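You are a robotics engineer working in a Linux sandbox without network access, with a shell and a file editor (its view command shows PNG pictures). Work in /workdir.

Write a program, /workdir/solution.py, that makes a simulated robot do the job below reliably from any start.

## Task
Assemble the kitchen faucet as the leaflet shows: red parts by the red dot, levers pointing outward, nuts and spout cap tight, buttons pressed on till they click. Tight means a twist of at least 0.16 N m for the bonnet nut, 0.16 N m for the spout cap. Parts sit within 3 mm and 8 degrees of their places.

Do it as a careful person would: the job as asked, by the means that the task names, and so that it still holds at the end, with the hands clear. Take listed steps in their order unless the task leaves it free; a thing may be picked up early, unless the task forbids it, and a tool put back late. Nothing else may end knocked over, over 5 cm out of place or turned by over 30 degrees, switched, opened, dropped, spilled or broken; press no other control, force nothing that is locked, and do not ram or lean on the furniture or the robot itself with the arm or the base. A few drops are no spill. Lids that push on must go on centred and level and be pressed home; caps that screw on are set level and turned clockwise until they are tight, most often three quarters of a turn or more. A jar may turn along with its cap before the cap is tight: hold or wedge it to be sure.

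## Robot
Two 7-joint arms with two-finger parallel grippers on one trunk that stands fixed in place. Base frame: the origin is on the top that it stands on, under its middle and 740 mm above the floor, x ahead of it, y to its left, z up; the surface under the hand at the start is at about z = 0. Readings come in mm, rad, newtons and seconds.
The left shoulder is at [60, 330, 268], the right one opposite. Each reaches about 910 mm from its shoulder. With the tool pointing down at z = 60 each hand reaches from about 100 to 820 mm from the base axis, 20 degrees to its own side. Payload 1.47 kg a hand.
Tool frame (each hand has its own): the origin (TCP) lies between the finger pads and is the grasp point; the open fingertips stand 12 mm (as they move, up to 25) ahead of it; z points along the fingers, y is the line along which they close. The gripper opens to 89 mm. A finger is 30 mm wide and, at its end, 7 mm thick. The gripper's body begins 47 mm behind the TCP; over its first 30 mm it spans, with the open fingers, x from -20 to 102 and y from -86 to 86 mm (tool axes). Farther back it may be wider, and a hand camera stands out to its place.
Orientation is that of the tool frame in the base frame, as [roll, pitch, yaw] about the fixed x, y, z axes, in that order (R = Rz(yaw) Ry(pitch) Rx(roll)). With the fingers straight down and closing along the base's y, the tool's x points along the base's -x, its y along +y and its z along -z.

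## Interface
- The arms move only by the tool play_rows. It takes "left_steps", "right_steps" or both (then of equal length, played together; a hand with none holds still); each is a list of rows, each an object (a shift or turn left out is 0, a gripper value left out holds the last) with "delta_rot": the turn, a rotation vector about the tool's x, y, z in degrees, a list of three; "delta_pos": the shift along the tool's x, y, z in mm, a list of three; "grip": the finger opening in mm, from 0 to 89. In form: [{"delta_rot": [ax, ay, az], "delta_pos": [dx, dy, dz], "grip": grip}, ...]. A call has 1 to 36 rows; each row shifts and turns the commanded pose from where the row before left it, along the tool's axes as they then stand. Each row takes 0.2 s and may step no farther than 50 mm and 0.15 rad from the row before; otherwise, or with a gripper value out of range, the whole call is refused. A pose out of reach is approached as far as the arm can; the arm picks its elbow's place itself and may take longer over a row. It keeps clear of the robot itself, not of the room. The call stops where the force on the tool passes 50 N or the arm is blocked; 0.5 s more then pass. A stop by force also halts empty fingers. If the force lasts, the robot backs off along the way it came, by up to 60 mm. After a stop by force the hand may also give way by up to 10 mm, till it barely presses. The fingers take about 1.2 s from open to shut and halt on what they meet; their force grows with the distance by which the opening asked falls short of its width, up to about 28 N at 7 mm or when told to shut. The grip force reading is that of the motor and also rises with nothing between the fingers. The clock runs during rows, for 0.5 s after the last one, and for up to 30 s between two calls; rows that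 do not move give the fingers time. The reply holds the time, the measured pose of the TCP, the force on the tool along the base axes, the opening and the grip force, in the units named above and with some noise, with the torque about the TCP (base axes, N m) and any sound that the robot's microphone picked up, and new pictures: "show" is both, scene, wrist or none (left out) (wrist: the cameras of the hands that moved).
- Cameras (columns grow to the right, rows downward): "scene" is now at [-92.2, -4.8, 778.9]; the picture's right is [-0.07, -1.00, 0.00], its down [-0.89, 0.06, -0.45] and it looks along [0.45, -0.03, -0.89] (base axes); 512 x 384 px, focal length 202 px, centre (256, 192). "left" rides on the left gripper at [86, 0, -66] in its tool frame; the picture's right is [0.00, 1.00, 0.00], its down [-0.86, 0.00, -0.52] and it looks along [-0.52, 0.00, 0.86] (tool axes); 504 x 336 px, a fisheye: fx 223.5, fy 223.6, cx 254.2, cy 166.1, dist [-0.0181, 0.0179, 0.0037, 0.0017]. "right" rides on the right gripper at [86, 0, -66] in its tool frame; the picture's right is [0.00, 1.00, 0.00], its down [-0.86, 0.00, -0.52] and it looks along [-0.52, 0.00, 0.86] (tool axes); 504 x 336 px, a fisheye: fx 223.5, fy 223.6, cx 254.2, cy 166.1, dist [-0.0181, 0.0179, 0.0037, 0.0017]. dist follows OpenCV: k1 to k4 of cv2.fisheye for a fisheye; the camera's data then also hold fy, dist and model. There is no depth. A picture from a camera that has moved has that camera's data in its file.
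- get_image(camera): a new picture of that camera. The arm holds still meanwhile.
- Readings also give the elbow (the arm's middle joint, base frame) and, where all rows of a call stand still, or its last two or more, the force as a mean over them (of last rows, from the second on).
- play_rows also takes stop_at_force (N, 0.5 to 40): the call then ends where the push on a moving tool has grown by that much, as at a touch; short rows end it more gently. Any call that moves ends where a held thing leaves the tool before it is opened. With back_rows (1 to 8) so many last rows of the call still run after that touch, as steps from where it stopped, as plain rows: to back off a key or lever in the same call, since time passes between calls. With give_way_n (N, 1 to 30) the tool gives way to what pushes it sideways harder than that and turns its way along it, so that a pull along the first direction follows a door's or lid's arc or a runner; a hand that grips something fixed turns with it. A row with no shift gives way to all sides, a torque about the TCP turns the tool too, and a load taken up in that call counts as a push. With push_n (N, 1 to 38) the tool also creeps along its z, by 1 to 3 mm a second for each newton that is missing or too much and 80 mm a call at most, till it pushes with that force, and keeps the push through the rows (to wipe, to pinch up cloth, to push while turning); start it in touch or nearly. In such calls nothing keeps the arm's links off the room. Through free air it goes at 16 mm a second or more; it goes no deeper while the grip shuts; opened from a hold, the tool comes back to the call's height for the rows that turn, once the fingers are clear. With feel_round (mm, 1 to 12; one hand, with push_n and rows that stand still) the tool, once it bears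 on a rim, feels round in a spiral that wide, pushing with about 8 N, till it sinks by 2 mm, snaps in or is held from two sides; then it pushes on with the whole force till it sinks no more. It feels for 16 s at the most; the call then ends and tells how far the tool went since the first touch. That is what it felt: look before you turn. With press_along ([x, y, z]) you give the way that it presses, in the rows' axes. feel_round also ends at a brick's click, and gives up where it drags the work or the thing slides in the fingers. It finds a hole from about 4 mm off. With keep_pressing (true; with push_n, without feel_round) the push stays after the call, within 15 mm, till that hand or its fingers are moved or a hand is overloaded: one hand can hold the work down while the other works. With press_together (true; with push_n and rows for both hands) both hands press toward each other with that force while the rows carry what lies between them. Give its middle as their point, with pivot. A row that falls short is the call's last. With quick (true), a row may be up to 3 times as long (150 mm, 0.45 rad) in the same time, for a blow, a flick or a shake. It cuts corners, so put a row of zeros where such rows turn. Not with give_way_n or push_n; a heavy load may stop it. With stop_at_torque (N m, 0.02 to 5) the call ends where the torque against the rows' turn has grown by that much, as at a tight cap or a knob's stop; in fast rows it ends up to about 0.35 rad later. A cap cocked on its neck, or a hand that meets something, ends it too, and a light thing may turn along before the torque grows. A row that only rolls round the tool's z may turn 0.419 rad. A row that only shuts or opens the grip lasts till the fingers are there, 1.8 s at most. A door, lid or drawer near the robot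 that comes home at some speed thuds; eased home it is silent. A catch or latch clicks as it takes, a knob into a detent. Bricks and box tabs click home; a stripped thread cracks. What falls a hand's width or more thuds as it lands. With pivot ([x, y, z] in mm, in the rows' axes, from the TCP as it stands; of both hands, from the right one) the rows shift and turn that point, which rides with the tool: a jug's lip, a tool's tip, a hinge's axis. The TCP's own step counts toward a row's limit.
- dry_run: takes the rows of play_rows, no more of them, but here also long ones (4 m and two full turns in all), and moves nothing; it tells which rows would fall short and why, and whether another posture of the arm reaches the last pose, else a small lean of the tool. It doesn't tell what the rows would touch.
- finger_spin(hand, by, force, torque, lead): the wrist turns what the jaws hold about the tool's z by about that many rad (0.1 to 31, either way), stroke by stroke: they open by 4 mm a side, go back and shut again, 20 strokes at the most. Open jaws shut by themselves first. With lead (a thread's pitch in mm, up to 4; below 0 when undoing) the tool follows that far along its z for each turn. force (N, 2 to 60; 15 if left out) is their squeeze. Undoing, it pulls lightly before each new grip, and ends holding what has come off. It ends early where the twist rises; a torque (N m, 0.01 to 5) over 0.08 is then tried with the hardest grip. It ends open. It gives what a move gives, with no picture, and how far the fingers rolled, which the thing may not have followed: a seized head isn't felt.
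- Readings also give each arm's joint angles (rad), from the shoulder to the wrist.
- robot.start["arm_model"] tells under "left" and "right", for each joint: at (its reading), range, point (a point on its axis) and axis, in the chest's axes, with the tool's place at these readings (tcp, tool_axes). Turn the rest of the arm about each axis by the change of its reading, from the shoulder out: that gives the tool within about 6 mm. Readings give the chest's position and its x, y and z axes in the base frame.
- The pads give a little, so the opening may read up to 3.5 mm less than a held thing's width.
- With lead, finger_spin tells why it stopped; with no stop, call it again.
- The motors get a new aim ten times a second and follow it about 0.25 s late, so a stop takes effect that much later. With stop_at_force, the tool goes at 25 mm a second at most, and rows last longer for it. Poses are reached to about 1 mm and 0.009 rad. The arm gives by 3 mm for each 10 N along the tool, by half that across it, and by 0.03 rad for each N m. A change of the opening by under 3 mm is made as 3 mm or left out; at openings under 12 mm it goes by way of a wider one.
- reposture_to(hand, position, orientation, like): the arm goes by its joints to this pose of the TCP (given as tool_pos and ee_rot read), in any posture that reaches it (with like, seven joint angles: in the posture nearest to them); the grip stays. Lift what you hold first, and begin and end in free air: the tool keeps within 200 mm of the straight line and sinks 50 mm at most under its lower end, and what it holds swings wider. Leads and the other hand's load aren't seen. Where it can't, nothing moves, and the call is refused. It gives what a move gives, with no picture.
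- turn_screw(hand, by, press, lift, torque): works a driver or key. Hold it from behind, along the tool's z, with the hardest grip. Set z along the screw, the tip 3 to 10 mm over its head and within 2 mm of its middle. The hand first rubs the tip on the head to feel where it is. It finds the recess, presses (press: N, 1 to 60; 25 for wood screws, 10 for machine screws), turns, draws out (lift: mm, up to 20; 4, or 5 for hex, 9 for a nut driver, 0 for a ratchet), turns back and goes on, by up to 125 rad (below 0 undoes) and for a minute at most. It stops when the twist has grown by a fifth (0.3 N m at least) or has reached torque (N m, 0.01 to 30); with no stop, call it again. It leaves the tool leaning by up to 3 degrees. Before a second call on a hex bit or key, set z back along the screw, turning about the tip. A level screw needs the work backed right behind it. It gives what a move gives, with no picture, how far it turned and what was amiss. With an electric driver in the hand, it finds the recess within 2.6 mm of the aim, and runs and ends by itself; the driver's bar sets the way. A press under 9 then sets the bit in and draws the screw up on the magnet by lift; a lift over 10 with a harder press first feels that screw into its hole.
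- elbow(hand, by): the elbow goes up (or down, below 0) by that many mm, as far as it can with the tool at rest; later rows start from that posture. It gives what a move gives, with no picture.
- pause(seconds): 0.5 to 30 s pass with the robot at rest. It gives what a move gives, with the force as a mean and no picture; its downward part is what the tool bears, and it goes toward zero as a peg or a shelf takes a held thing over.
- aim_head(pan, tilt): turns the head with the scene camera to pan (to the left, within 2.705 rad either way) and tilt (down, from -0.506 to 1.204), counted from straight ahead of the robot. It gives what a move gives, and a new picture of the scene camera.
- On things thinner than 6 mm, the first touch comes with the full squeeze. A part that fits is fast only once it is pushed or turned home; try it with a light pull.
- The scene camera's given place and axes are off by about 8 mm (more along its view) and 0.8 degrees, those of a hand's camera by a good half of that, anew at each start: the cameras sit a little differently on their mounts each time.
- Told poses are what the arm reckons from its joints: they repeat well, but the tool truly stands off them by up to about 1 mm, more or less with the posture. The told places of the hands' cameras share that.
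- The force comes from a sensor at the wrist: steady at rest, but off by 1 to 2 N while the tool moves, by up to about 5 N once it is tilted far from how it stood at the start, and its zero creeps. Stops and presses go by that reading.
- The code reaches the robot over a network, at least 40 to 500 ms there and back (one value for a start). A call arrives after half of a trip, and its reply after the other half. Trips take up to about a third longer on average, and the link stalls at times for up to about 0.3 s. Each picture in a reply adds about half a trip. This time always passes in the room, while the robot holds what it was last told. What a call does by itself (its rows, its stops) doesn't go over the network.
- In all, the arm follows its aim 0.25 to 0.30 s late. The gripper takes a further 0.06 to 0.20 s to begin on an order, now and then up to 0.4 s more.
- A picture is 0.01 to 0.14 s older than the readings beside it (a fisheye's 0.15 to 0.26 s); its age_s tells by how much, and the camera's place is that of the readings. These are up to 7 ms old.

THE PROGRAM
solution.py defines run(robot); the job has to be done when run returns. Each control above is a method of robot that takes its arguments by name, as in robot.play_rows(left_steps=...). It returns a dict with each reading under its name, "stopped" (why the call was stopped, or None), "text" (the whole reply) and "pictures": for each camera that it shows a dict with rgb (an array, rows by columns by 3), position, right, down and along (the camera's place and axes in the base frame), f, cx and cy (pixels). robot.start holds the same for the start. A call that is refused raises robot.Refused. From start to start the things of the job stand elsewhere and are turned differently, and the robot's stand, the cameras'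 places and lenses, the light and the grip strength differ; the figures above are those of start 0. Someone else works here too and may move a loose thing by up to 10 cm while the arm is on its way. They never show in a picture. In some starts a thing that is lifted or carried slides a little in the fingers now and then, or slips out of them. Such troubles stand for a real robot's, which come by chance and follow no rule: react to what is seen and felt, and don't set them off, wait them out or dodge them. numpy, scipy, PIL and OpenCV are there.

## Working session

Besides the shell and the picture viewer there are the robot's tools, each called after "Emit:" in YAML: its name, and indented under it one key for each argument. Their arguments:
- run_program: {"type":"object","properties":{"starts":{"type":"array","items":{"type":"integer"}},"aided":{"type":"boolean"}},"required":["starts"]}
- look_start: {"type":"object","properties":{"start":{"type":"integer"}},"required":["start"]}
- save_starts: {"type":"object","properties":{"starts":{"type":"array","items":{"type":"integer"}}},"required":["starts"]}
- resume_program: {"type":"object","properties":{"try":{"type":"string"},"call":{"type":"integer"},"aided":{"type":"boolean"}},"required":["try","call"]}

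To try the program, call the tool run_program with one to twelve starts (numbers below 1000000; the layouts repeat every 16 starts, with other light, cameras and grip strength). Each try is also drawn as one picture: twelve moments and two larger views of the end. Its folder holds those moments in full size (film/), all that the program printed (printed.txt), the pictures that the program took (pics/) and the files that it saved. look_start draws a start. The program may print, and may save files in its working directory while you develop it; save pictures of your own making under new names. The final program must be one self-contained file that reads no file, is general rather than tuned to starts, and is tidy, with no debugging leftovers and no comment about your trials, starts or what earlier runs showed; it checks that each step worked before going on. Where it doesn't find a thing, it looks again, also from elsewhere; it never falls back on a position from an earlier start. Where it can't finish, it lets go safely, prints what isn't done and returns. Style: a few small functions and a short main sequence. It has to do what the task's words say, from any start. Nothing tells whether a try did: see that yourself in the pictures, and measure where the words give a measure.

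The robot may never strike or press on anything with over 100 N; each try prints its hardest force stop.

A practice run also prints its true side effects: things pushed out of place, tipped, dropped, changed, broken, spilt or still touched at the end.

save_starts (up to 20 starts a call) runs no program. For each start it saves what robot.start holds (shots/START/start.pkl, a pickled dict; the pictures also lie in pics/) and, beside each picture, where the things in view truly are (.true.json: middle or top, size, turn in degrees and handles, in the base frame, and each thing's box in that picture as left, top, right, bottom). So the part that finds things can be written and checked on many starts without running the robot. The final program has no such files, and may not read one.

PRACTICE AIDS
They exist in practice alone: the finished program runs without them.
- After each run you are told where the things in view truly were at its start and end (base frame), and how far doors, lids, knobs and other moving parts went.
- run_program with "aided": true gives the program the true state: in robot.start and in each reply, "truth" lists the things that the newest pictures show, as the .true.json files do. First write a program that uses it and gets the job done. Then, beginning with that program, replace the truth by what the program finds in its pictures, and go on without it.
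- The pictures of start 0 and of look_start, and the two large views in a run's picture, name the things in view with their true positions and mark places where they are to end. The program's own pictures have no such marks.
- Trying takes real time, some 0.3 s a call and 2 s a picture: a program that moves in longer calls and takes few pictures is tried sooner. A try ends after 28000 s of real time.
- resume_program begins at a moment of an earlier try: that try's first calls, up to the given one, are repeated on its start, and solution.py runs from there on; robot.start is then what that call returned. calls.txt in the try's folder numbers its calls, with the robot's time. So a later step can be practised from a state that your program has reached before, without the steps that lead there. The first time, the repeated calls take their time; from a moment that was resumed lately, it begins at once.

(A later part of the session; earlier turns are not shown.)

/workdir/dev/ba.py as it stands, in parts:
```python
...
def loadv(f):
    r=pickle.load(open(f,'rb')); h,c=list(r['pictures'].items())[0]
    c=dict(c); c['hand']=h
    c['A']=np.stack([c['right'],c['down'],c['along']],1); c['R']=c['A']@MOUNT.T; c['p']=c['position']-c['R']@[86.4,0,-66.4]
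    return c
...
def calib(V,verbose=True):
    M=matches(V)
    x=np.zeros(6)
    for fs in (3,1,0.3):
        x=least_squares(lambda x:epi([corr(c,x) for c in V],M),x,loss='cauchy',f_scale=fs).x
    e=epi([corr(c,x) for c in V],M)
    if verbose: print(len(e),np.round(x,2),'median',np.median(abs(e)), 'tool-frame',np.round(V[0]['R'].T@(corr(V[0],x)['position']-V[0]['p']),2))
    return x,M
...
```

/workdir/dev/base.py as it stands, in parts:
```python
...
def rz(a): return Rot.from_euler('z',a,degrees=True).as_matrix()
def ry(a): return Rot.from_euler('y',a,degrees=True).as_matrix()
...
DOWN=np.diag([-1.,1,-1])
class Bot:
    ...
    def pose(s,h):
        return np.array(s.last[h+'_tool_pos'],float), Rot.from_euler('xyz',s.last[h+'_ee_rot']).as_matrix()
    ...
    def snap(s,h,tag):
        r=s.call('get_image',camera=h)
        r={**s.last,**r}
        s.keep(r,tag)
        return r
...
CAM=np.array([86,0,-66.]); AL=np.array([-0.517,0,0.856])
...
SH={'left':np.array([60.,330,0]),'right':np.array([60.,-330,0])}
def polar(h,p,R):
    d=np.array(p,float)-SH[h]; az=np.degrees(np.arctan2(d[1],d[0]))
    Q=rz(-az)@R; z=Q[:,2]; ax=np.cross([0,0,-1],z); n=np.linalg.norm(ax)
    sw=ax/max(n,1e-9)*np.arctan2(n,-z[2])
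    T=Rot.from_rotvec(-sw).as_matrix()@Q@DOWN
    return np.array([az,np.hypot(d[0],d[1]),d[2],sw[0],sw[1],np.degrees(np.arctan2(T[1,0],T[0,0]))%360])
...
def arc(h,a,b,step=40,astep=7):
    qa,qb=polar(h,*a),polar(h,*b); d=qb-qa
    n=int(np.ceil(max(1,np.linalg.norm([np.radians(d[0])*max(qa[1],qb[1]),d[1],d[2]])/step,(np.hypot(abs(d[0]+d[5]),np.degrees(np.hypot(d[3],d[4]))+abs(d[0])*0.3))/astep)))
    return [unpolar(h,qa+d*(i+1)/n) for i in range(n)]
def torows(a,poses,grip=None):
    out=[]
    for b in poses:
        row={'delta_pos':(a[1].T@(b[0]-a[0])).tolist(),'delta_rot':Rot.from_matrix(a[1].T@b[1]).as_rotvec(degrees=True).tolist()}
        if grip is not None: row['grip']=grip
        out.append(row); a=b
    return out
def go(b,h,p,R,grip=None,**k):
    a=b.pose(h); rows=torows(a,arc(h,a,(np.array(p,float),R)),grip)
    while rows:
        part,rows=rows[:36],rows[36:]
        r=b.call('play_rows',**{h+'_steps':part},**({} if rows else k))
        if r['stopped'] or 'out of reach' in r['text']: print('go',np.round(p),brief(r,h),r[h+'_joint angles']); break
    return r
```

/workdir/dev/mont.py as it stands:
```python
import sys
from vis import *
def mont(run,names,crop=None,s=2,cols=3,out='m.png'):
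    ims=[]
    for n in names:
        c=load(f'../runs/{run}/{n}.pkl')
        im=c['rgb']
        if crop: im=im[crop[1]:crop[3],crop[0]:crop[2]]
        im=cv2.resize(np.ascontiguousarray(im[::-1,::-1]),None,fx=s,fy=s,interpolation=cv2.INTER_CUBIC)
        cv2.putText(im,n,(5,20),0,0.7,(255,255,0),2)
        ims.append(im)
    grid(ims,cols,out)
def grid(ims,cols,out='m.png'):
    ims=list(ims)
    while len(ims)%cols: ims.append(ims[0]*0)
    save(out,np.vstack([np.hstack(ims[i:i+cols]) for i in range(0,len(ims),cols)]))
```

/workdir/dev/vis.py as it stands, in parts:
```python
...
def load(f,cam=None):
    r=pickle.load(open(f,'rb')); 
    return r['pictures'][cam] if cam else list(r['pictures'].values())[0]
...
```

```bash
cd /workdir; grep -v "would fall short" runs/006_start0/printed.txt | cut -c1-420; grep "would fall short" runs/006_start0/printed.txt | cut -c1-150 | head -12; cd dev; python3 -c "
from ba import *
from mont import grid
ims=[]
for n in 'cart nut bell div ring'.split():
  for k in range(3):
    c=loadv(f'../runs/006_start0/{n}_side{k}.pkl')
    ims.append(cv2.resize(c['rgb'][:200,154:354],None,fx=1.9,fy=1.9,interpolation=cv2.INTER_CUBIC))
grid(ims,5)
"
```

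```text
0 [[400.3, -150.1, 199.8], [400.3, -150.1, 199.8], [400.4, -149.3, 200.0], [400.4, -149.4, 200.0], [400.4, -149.4, 200.0], [400.4, -149.4, 200.0], [400.4, -149.4, 200.0], [400.4, -149.4, 200.0], [400.5, -150.4, 199.9], [400.3, -149.2, 199.9], [400.4, -150.2, 199.8]]
1 [[400.4, -150.2, 199.7], [400.4, -150.3, 199.7], [400.4, -150.2, 199.7], [400.4, -150.2, 199.7], [401.5, -150.3, 199.8], [401.4, -150.2, 199.8], [400.3, -150.2, 199.7], [400.3, -150.3, 199.7], [400.3, -150.3, 199.6], [401.2, -150.3, 199.3], [400.4, -150.3, 199.5]]
2 [[400.4, -150.3, 199.4], [400.5, -150.3, 199.4], [400.5, -150.3, 199.4], [400.5, -150.3, 199.4], [400.6, -150.4, 198.5], [400.6, -150.4, 198.6], [400.4, -150.3, 199.5], [400.5, -150.3, 199.5], [400.5, -150.4, 199.5], [400.5, -150.3, 199.5], [400.5, -150.3, 199.5]]
viewer t=43.5 p=[380.2, 20.2, 199.4] rot=[0.396, -1.571, -1.963] F=[-1.3, -0.4, 0.6] T=[-0.02, -0.01, -0.32] gap=88.8 gf=0.1 stop=None [] [2.061, -1.473, -1.599, 2.595, 1.044, 0.117, -2.592]
cart t=53.9 p=[475.5, 134.8, 52.0] rot=[-3.14, -0.005, -2.391] F=[-0.2, 0.3, 0.0] T=[-0.03, -0.02, -0.01] gap=14.0 gf=27.2 stop=None []
cart t=66.9 p=[380.5, 14.6, 358.5] rot=[3.138, 0.005, -3.138] F=[0.3, -0.3, -0.1] T=[0.05, 0.04, 0.0] gap=14.0 gf=27.9 stop=None []
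nut t=88.9 p=[299.0, 65.7, 26.8] rot=[-3.141, -0.002, -2.196] F=[0.0, 0.0, 0.1] T=[0.02, -0.01, 0.0] gap=34.0 gf=27.7 stop=None ['stops so far: 1, the hardest at 50 N']
nut t=101.7 p=[380.8, 15.5, 348.9] rot=[-3.14, 0.002, -3.14] F=[-0.6, -0.2, -0.5] T=[0.05, -0.1, -0.01] gap=34.0 gf=27.8 stop=None ['stops so far: 1, the hardest at 50 N']
bell t=123.2 p=[267.9, 301.9, 40.0] rot=[-3.141, -0.005, -1.576] F=[-0.1, 0.2, 0.4] T=[-0.02, -0.01, 0.0] gap=49.1 gf=27.7 stop=None ['stops so far: 1, the hardest at 50 N']
bell t=136.8 p=[381.3, 15.1, 350.8] rot=[-3.14, 0.002, 3.137] F=[-0.1, 0.3, -1.0] T=[-0.04, -0.02, 0.0] gap=49.1 gf=27.7 stop=None ['stops so far: 1, the hardest at 50 N']
div t=157.0 p=[419.1, 362.0, 41.2] rot=[3.139, 0.003, -1.576] F=[0.0, 0.0, -0.2] T=[0.01, -0.02, -0.01] gap=18.9 gf=28.1 stop=None ['stops so far: 1, the hardest at 50 N']
div t=170.6 p=[380.4, 15.1, 359.6] rot=[-3.138, 0.002, 3.138] F=[0.0, 0.2, -0.4] T=[-0.04, -0.01, -0.01] gap=18.9 gf=27.4 stop=None ['stops so far: 1, the hardest at 50 N']
ring t=190.4 p=[342.0, 342.2, 26.6] rot=[-3.138, -0.004, -1.573] F=[-0.3, 0.6, 0.1] T=[-0.07, -0.04, 0.0] gap=42.9 gf=27.3 stop=None ['stops so far: 1, the hardest at 50 N']
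ring t=205.7 p=[380.9, 15.1, 352.1] rot=[-3.136, 0.002, -3.14] F=[-0.3, 0.4, -0.3] T=[-0.06, -0.05, 0.0] gap=42.9 gf=28.0 stop=None ['stops so far: 1, the hardest at 50 N']
right (161, -310) 0 bbbbbbbbbbb 4.4
right (161, -310) 20 bbbbb..bbbb 5.0
right (161, -310) 40 .bbb...bbb. 3.9
right (103, -453) 0 bbbjjjjbbjb 5.7
right (103, -453) 20 ........... 1.9
right (103, -453) 40 ........... 1.9
right (145, -169) 0 jb......... 4.4
right (145, -169) 20 ........... 2.0
right (145, -169) 40 ........... 2.1
every row is in reach
right (53, -101) 0 ...b..b..b. 4.1
right (53, -101) 20 bbbbb.bbbbb 4.8
right (53, -101) 40 bbbbbbbbbbb 4.9
right (86, -5) 0 b...bbb.b.b 4.1
right (86, -5) 20 bb..bbbbbbb 5.1
right (86, -5) 40 ??????????? 5.1
right (61, -196) 0 jbbjjjjbbjb 4.2
right (61, -196) 20 ........... 3.3
right (61, -196) 40 ...b..bb.b. 2.9
left (161, -310) 0 ??????????? 5.6
left (161, -310) 20 ??????????? 5.1
left (161, -310) 40 ??????????? 4.8
left (86, -5) 0 bbb.bbb...b 4.2
left (86, -5) 20 .b..bb....b 3.2
left (86, -5) 40 ??????????? 5.2
every row is in reach
left (67, 103) 0 ....b...... 2.8
left (67, 103) 20 bbbbb.bb... 3.9
left (67, 103) 40 bbbbbbbbbbb 5.3
right hand would fall short: row 7, 8, 9 (row 7: the arm would meet the robot's body; short by 26.0 mm and 0.419 rad; no clear posture reaches the las
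right hand would fall short: row 11, 12 (row 11: the arm would meet the robot's body; short by 7.0 mm and 0.122 rad; no clear posture reaches the last
right hand would fall short: row 7 (row 7: joint 4, 7 at its end (1 is at the shoulder); short by 51.0 mm and 0.0 rad; another posture of the arm reac
right hand would fall short: row 7 (row 7: the arm would meet the robot's body; short by 36.0 mm and 0.0 rad; no clear posture reaches the last pose f
right hand would fall short: row 6, 7 (row 6: the arm would meet the other arm; short by 29.0 mm and 0.192 rad; no clear posture reaches the last pose
right hand would fall short: row 5, 6 (row 5: the arm would meet the other arm; short by 30.0 mm and 0.157 rad; no clear posture reaches the last pose
right hand would fall short: row 4, 5 (row 4: the arm would meet the other arm; short by 30.0 mm and 0.14 rad; another posture of the arm reaches the 
right hand would fall short: row 4, 5 (row 4: the arm would meet the other arm; short by 30.0 mm and 0.105 rad; another posture of the arm reaches the
right hand would fall short: row 4, 5 (row 4: the arm would meet the other arm; short by 30.0 mm and 0.07 rad; no clear posture reaches the last pose 
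right hand would fall short: row 4, 5 (row 4: the arm would meet the other arm; short by 29.0 mm and 0.052 rad; no clear posture reaches the last pose
right hand would fall short: row 4, 5 (row 4: the arm would meet the other arm; short by 29.0 mm and 0.052 rad; no clear posture reaches the last pose
right hand would fall short: row 4, 5 (row 4: the arm would meet the other arm; short by 29.0 mm and 0.07 rad; no clear posture reaches the last pose 
```

View /workdir/dev/m.png

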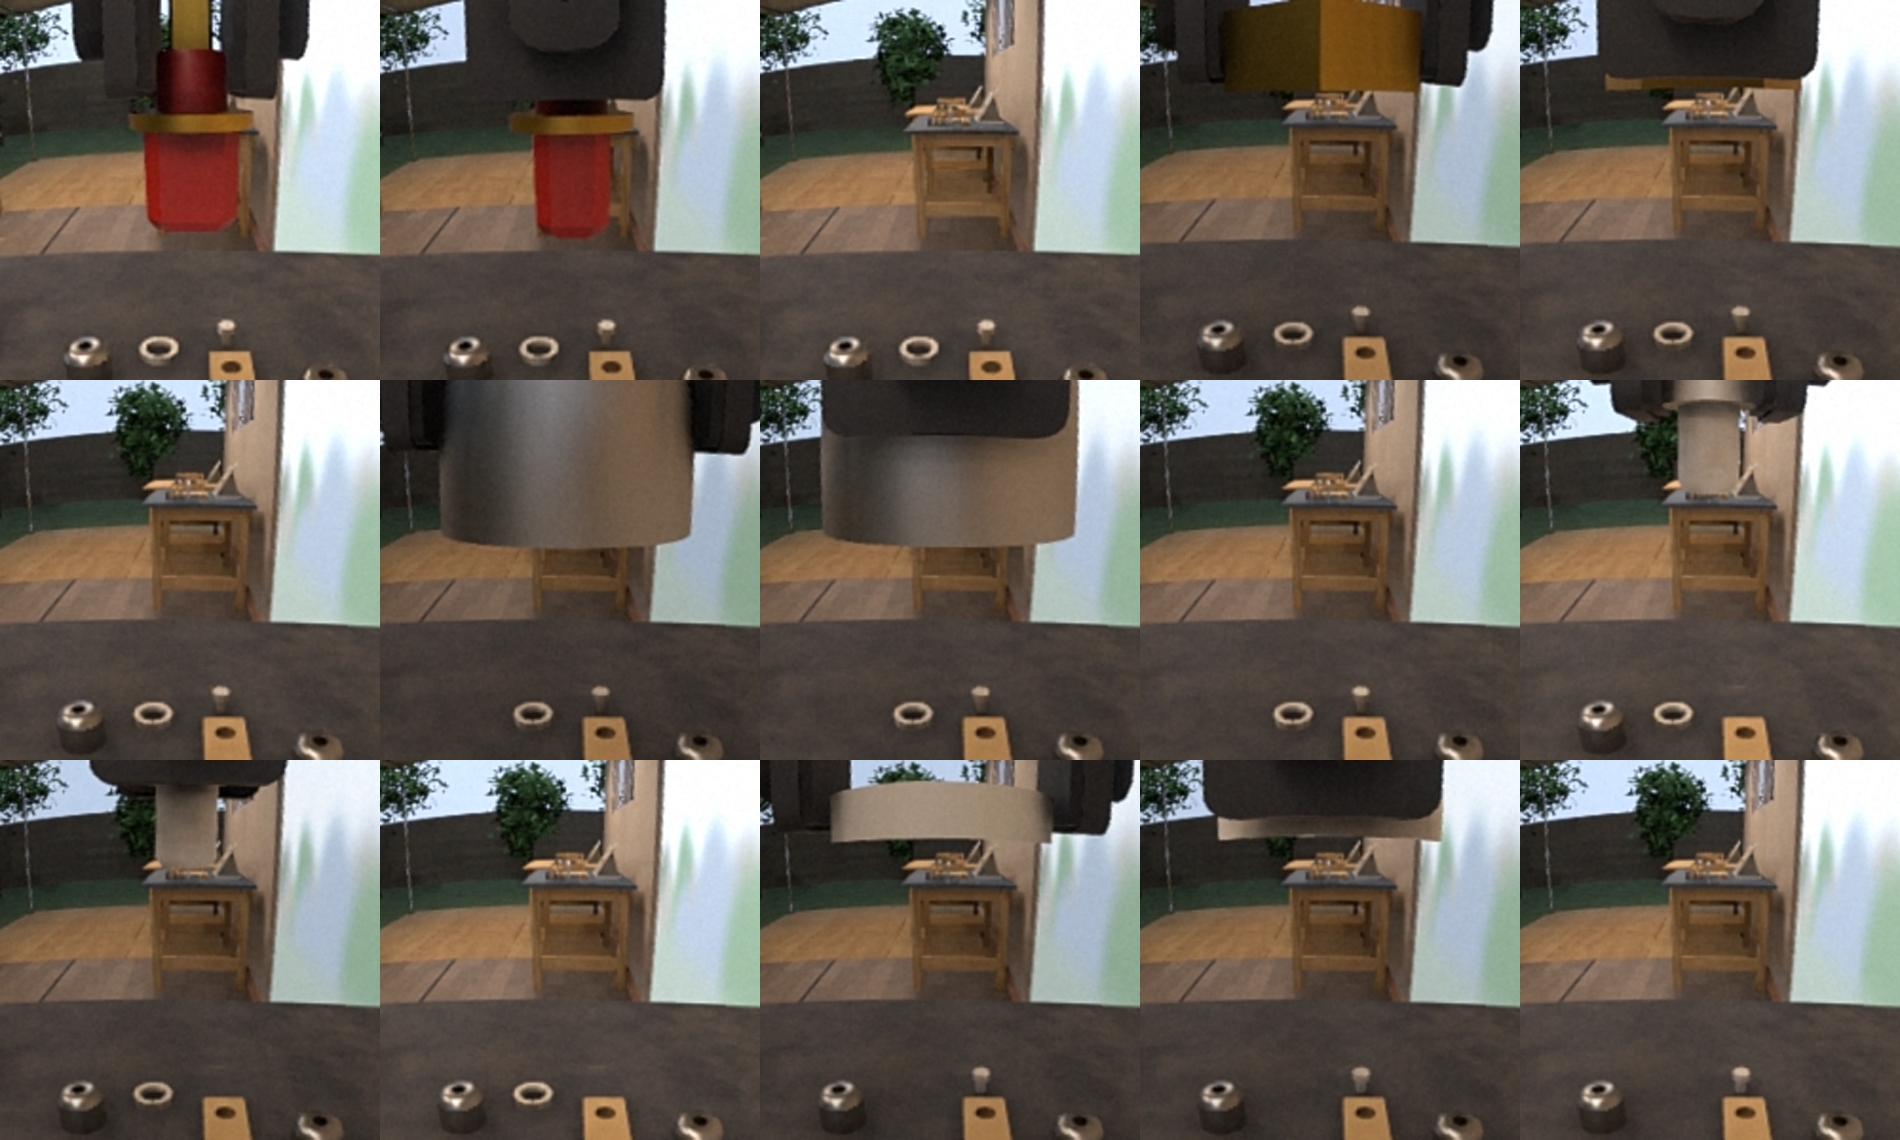

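```bash
cd /workdir && sed -n 36,75p runs/006_start0/calls.txt; cd dev;  python3 -c "
from ba import *
from mont import grid
import pickle
for n in 'cart_side2 nut_hover'.split():
    r=pickle.load(open(f'../runs/006_start0/{n}.pkl','rb')); print(r['time_s'],r['left_tool_pos'],r.get('stops so far'),r['left_joint angles'],r['left_elbow'])
ims=[]
for n in 'cart nut bell div'.split():
  for k in ('hover','open','shut','held'):
    c=loadv(f'../runs/005_start0/{n}_{k}.pkl')
    ims.append(cv2.resize(c['rgb'][110:330,134:374][::-1,::-1].copy(),None,fx=2,fy=2,interpolation=cv2.INTER_CUBIC))
grid(ims,4)
"
```

```text
36 40.2 s play_rows
37 43.5 s play_rows
38 48.0 s play_rows
39 49.5 s play_rows
40 49.6 s get_image
41 52.4 s play_rows
42 53.9 s play_rows
43 56.4 s play_rows
44 58.5 s play_rows
45 59.7 s play_rows
46 59.8 s get_image
47 63.2 s play_rows
48 64.3 s play_rows
49 64.4 s get_image
50 65.8 s play_rows
51 66.9 s play_rows
52 67.1 s get_image
53 70.5 s play_rows
54 72.6 s play_rows
55 74.3 s play_rows
56 75.8 s play_rows
57 77.3 s play_rows
58 79.0 s play_rows
59 80.9 s play_rows
60 82.7 s play_rows
61 82.8 s get_image
62 87.4 s play_rows
63 88.9 s play_rows
64 91.4 s play_rows
65 93.3 s play_rows
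66 94.4 s play_rows
67 94.6 s get_image
68 98.0 s play_rows
69 99.1 s play_rows
70 99.2 s get_image
71 100.6 s play_rows
72 101.7 s play_rows
73 101.9 s get_image
74 105.3 s play_rows
75 107.3 s play_rows
66.9 [380.5, 14.6, 358.5] None [1.19, -0.103, -0.382, 1.772, -0.044, 1.464, -2.325] [85.0, 319.9, 564.2]
82.7 [305.0, 64.0, 121.4] 1, the hardest at 50 N [1.182, -0.236, -0.368, 2.621, -0.11, 0.702, -1.283] [70.0, 356.9, 563.8]
```

View /workdir/dev/m.png

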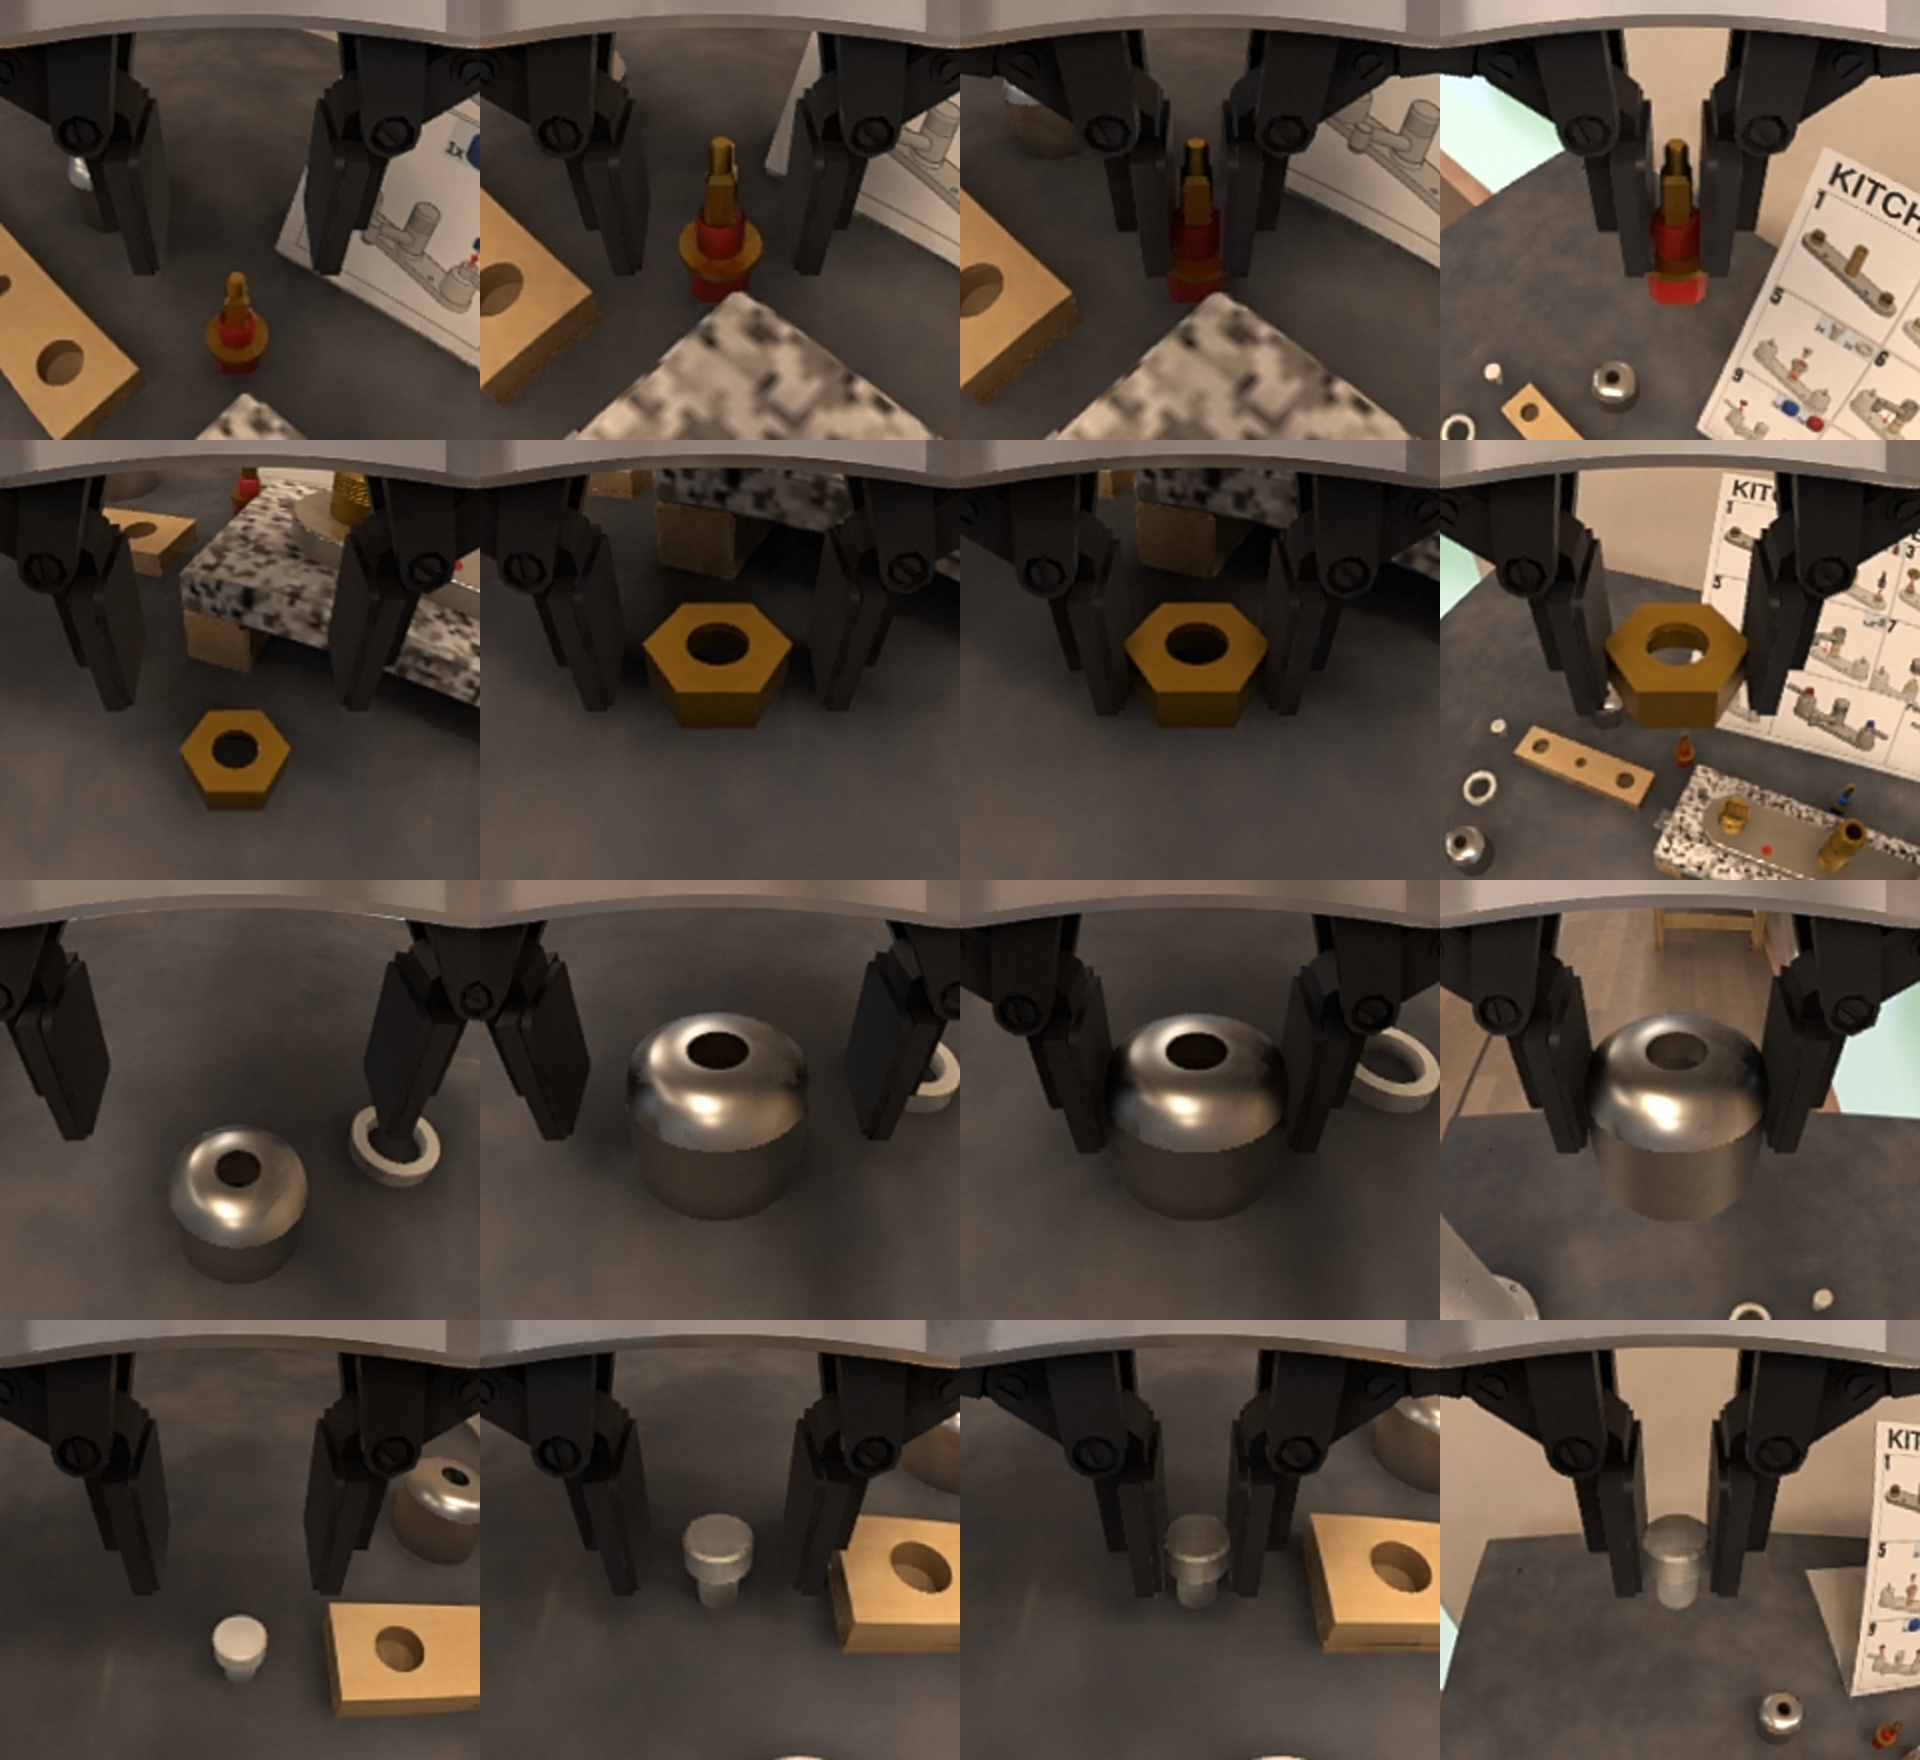

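```bash
cd /workdir/dev && python3 -c "
from ba import *
V=[loadv(f'../runs/005_start0/calR{i}.pkl') for i in range(7)]
calib(V); calib(V[:5]); calib([V[i] for i in (0,2,3,4,5)]); calib([V[i] for i in (1,3,5,6)])
for n in [f'calR{i}' for i in range(7)]+['fing89','fing0']:
    r=pickle.load(open(f'../runs/005_start0/{n}.pkl','rb'));c=r['pictures']['right'];h='right'
    p=np.array(r[h+'_tool_pos']);R=Rot.from_euler('xyz',r[h+'_ee_rot']).as_matrix()
    A=np.stack([c['right'],c['down'],c['along']],1)
    print(np.round(R.T@(c['position']-p),1),np.round((R.T@A)[:,2],4),np.round((R.T@A)[:,0],4))
"
cd .. && cat > dev/e5.py <<'E'
def campose(h,cam,tilt,psi=180):
    d=np.array(cam,float)-SH[h]; az=np.degrees(np.arctan2(d[1],d[0]))
    R=rz(az+psi)@ry(tilt)@DOWN
    return np.array(cam,float)-R@CAM,R
PARK={'left':([90,700,340],rz(85+180)@DOWN),'right':([90,-700,340],rz(-85+180)@DOWN)}
def run(robot):
    b=Bot(robot)
    T={}
    def note(r):
        for t in r.get('truth',[]): T[(t['name'],tuple(t['centre']))]=t
    for h in PARK:
        p,R=b.pose(h); d=p-SH[h]; az=np.degrees(np.arctan2(d[1],d[0]))
        q=polar(h,p,R)[5]; j=b.last[h+'_joint angles'][6]
        print(h,'psi',q,180+np.degrees(j)*(1 if h=='left' else -1))
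        go(b,h,*PARK[h])
    for h,sg in (('right',1),('left',-1)):
        for i,(rad,az) in enumerate([(330,-55),(480,-30),(300,-5),(440,5),(480,35),(320,35),(350,62)]):
            cam=SH[h]+rz(sg*az)@[rad,0,350]
            r=go(b,h,*campose(h,cam,20),grip=89)
            note(b.snap(h,f'sv_{h}{i}'))
        go(b,h,*PARK[h])
    pickle.dump(T,open('truth.pkl','wb'))
    for h in ('right','left'):
        for i,((name,c),t) in enumerate(sorted(T.items(),key=lambda kv:kv[0][1][1])):
            if name=='leaflet' or (c[1]>0)!=(h=='left'): continue
            c=np.array(c); d=c-SH[h]; rad=np.hypot(d[0],d[1]); az=np.degrees(np.arctan2(d[1],d[0]))
            for k,(psi,tilt) in enumerate([(180,0),(90 if h=='left' else 270,15)]):
                dist=230 if name=='swivel spout' else 190
                for lean in (0,15,30):
                    R=rz(az)@ry(lean)@rz(psi)@ry(tilt)@DOWN
                    p=c-R@AL*dist-R@CAM; p[2]=max(p[2],165)
                    if 'short' not in robot.dry_run(**{h+'_steps':torows(b.pose(h),arc(h,b.pose(h),(p,R),150,30))})['text']:
                        go(b,h,p,R); b.snap(h,f'near{i}_{k}'); break
                else: print('no view',name,c,k)
        go(b,h,*PARK[h])
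E
cat dev/base.py dev/e5.py > solution.py
```

```text
2635 [ 0.35 -0.46 28.33 -0.38 -0.3   0.35] median 0.284333484169373 tool-frame [ 72.16   0.35 -41.92]
1145 [  1.46  -1.42 -47.03  -0.37  -0.69   0.9 ] median 0.23512467108621934 tool-frame [ 111.95    1.46 -105.94]
1240 [-0.17 -1.21 10.52 -0.4  -0.18  0.29] median 0.15813912426348536 tool-frame [ 82.01  -0.17 -56.78]
585 [-0.33 -0.24 50.94 -0.57  0.15 -0.26] median 0.17137761729018802 tool-frame [ 60.28  -0.33 -22.67]
[ 87.2   0.5 -66.2] [-0.5178  0.0025  0.8556] [-1.e-04  1.e+00 -3.e-03]
[ 86.6  -0.6 -66.3] [-0.5157 -0.0009  0.8567] [-1.1e-03  1.0e+00  3.0e-04]
[ 87.1  -0.8 -66.5] [-0.5172 -0.0013  0.8559] [5.0e-04 1.0e+00 1.9e-03]
[ 85.7  -0.3 -66.4] [-0.5175 -0.0011  0.8557] [-8.e-04  1.e+00  7.e-04]
[ 86.7  -0.7 -65.9] [-5.165e-01 -2.000e-04  8.563e-01] [6.e-04 1.e+00 6.e-04]
[ 87.3   0.7 -66.1] [-0.516  -0.0009  0.8567] [-1.300e-03  9.999e-01  2.000e-04]
[ 86.6   0.4 -66.2] [-5.157e-01  2.000e-04  8.567e-01] [-0.002   1.     -0.0013]
[ 87.    0.4 -66.4] [-5.166e-01  7.000e-04  8.562e-01] [-6.0e-04  1.0e+00 -1.2e-03]
[ 86.8   0.5 -66.7] [-5.164e-01 -2.000e-04  8.564e-01] [-9.e-04  1.e+00 -2.e-04]
```

Emit:
run_program:
  starts: [0,1,2,3]
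  aided: true

```text
start 0: the program ran to its end; ended at 188 s after 120 calls; force stops 0; side effects: none; picture: runs/007_start0/film.png
truly, at the start (base frame, mm): hot cartridge middle [476.0, 135.0, 30.0], turned 133.0 degrees; bell cover middle [268.0, 302.0, 20.0], turned 67.0 degrees; lever handle middle [186.0, -110.0, 8.0], turned -4.0 degrees; cold cartridge middle [489.0, -53.0, 30.0], turned -104.0 degrees; bell cover middle [506.0, 253.0, 20.0], turned 169.0 degrees; lever handle middle [145.0, -169.0, 8.0], turned -169.0 degrees; spray diverter middle [419.0, 362.0, 14.0], turned -9.0 degrees; bearing ring middle [342.0, 343.0, 5.0], turned 91.0 degrees; swivel spout middle [375.0, -396.0, 29.0], turned 144.0 degrees; bonnet nut middle [173.0, 4.0, 8.0], turned -149.0 degrees; hot button middle [202.0, -262.0, 6.0], turned 75.0 degrees; bonnet nut middle [299.0, 65.0, 8.0], turned 24.0 degrees; cold button middle [178.0, -219.0, 6.0], turned -17.0 degrees; spout cap middle [339.0, -264.0, 16.0], turned 27.0 degrees; leaflet middle [654.0, -36.0, 133.0], turned -83.0 degrees
truly, at the end (base frame, mm): hot cartridge middle [476.0, 135.0, 30.0], turned 133.0 degrees; bell cover middle [268.0, 302.0, 20.0], turned 67.0 degrees; lever handle middle [186.0, -110.0, 8.0], turned -4.0 degrees; bell cover middle [506.0, 253.0, 20.0], turned 169.0 degrees; lever handle middle [145.0, -169.0, 8.0], turned -169.0 degrees; spray diverter middle [419.0, 362.0, 14.0], turned -9.0 degrees; bearing ring middle [342.0, 343.0, 5.0], turned 91.0 degrees; swivel spout middle [375.0, -396.0, 29.0], turned 144.0 degrees; bonnet nut middle [173.0, 4.0, 8.0], turned -149.0 degrees; hot button middle [202.0, -262.0, 6.0], turned 75.0 degrees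; bonnet nut middle [299.0, 65.0, 8.0], turned 24.0 degrees; cold button middle [178.0, -219.0, 6.0], turned -17.0 degrees; spout cap middle [339.0, -264.0, 16.0], turned 27.0 degrees
left psi 28.975997630954343 41.917171373471604
right psi 329.9819753038255 320.3173640275386

start 1: the program ran to its end; ended at 176 s after 120 calls; force stops 0; side effects: none; picture: runs/007_start1/film.png
truly, at the start (base frame, mm): hot cartridge middle [310.0, -158.0, 30.0], turned -86.0 degrees; bell cover middle [242.0, 310.0, 20.0], turned -61.0 degrees; cold cartridge middle [246.0, 204.0, 30.0], turned -160.0 degrees; bell cover middle [205.0, -16.0, 20.0], turned 155.0 degrees; lever handle middle [312.0, -409.0, 8.0], turned -81.0 degrees; spray diverter middle [302.0, 197.0, 14.0], turned -35.0 degrees; bearing ring middle [343.0, 318.0, 5.0], turned 97.0 degrees; swivel spout middle [509.0, -385.0, 24.0], turned 174.0 degrees; bonnet nut middle [224.0, 112.0, 8.0], turned 129.0 degrees; hot button middle [132.0, -192.0, 6.0], turned -57.0 degrees; bonnet nut middle [67.0, 103.0, 8.0], turned -165.0 degrees; cold button middle [254.0, -146.0, 6.0], turned -179.0 degrees; spout cap middle [286.0, -259.0, 16.0], turned -167.0 degrees; leaflet middle [602.0, 8.0, 133.0], turned -81.0 degrees
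truly, at the end (base frame, mm): hot cartridge middle [310.0, -158.0, 30.0], turned -86.0 degrees; bell cover middle [242.0, 310.0, 20.0], turned -61.0 degrees; cold cartridge middle [246.0, 204.0, 30.0], turned -160.0 degrees; bell cover middle [205.0, -16.0, 20.0], turned 155.0 degrees; lever handle middle [312.0, -409.0, 8.0], turned -81.0 degrees; spray diverter middle [302.0, 197.0, 14.0], turned -35.0 degrees; bearing ring middle [343.0, 318.0, 5.0], turned 97.0 degrees; swivel spout middle [509.0, -385.0, 24.0], turned 174.0 degrees; bonnet nut middle [224.0, 112.0, 8.0], turned 129.0 degrees; hot button middle [132.0, -192.0, 6.0], turned -57.0 degrees; bonnet nut middle [67.0, 103.0, 8.0], turned -165.0 degrees; cold button middle [254.0, -146.0, 6.0], turned -179.0 degrees; spout cap middle [286.0, -259.0, 16.0], turned -167.0 degrees
left psi 24.133853346236652 44.09441099496874
right psi 324.33098490518137 322.3227163104965

start 2: the program ran to its end; ended at 220 s after 123 calls; force stops 0; side effects: none; picture: runs/007_start2/film.png
truly, at the start (base frame, mm): hot cartridge middle [137.0, 124.0, 30.0], turned -140.0 degrees; bell cover middle [127.0, -88.0, 20.0], turned -140.0 degrees; lever handle middle [103.0, -453.0, 8.0], turned -140.0 degrees; cold cartridge middle [334.0, 67.0, 30.0], turned -176.0 degrees; bell cover middle [307.0, 170.0, 20.0], turned -58.0 degrees; lever handle middle [496.0, -304.0, 8.0], turned 101.0 degrees; spray diverter middle [271.0, 51.0, 14.0], turned 156.0 degrees; bearing ring middle [314.0, 262.0, 5.0], turned 26.0 degrees; swivel spout middle [343.0, -517.0, 25.0], turned -43.0 degrees; bonnet nut middle [208.0, -133.0, 8.0], turned -27.0 degrees; hot button middle [161.0, -310.0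, 6.0], turned -57.0 degrees; bonnet nut middle [189.0, -11.0, 8.0], turned -3.0 degrees; cold button middle [239.0, -341.0, 6.0], turned 51.0 degrees; spout cap middle [326.0, -162.0, 16.0], turned 157.0 degrees; leaflet middle [659.0, -184.0, 133.0], turned -90.0 degrees
truly, at the end (base frame, mm): hot cartridge middle [137.0, 124.0, 30.0], turned -140.0 degrees; bell cover middle [127.0, -88.0, 20.0], turned -140.0 degrees; lever handle middle [103.0, -453.0, 8.0], turned -140.0 degrees; cold cartridge middle [334.0, 67.0, 30.0], turned -176.0 degrees; bell cover middle [307.0, 170.0, 20.0], turned -58.0 degrees; lever handle middle [496.0, -304.0, 8.0], turned 101.0 degrees; spray diverter middle [271.0, 51.0, 14.0], turned 156.0 degrees; bearing ring middle [314.0, 262.0, 5.0], turned 26.0 degrees; swivel spout middle [343.0, -517.0, 25.0], turned -43.0 degrees; bonnet nut middle [208.0, -133.0, 8.0], turned -27.0 degrees; hot button middle [161.0, -310.0, 6.0], turned -57.0 degrees; bonnet nut middle [189.0, -11.0, 8.0], turned -3.0 degrees; cold button middle [239.0, -341.0, 6.0], turned 51.0 degrees; spout cap middle [326.0, -162.0, 16.0], turned 157.0 degrees
left psi 27.52423100296267 31.088269045499032
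right psi 335.86750849256214 317.796349728963

start 3: the program ran to its end; ended at 181 s after 122 calls; force stops 0; side effects: none; picture: runs/007_start3/film.png
truly, at the start (base frame, mm): hot cartridge middle [188.0, 189.0, 30.0], turned 42.0 degrees; bell cover middle [92.0, 50.0, 20.0], turned 95.0 degrees; lever handle middle [283.0, -1.0, 8.0], turned -173.0 degrees; cold cartridge middle [462.0, 286.0, 30.0], turned 33.0 degrees; bell cover middle [579.0, 212.0, 20.0], turned -159.0 degrees; lever handle middle [332.0, -402.0, 8.0], turned 169.0 degrees; spray diverter middle [350.0, 262.0, 14.0], turned 167.0 degrees; bearing ring middle [494.0, 3.0, 5.0], turned 79.0 degrees; swivel spout middle [440.0, -372.0, 25.0], turned -141.0 degrees; bonnet nut middle [156.0, -18.0, 8.0], turned -88.0 degrees; hot button middle [180.0, -305.0, 6.0], turned -139.0 degrees; bonnet nut middle [304.0, 156.0, 8.0], turned 94.0 degrees; cold button middle [146.0, -235.0, 6.0], turned 29.0 degrees; spout cap middle [315.0, -298.0, 16.0], turned 63.0 degrees
truly, at the end (base frame, mm): hot cartridge middle [188.0, 189.0, 30.0], turned 42.0 degrees; bell cover middle [92.0, 50.0, 20.0], turned 95.0 degrees; lever handle middle [283.0, -1.0, 8.0], turned -173.0 degrees; cold cartridge middle [462.0, 286.0, 30.0], turned 33.0 degrees; bell cover middle [579.0, 212.0, 20.0], turned -159.0 degrees; lever handle middle [332.0, -402.0, 8.0], turned 169.0 degrees; spray diverter middle [350.0, 262.0, 14.0], turned 167.0 degrees; bearing ring middle [494.0, 3.0, 5.0], turned 79.0 degrees; swivel spout middle [440.0, -372.0, 25.0], turned -141.0 degrees; bonnet nut middle [156.0, -18.0, 8.0], turned -88.0 degrees; hot button middle [180.0, -305.0, 6.0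], turned -139.0 degrees; bonnet nut middle [304.0, 156.0, 8.0], turned 94.0 degrees; cold button middle [146.0, -235.0, 6.0], turned 29.0 degrees; spout cap middle [315.0, -298.0, 16.0], turned 63.0 degrees
left psi 14.245665757063334 41.17232623980152
right psi 311.49215947930713 312.58243379327246
```

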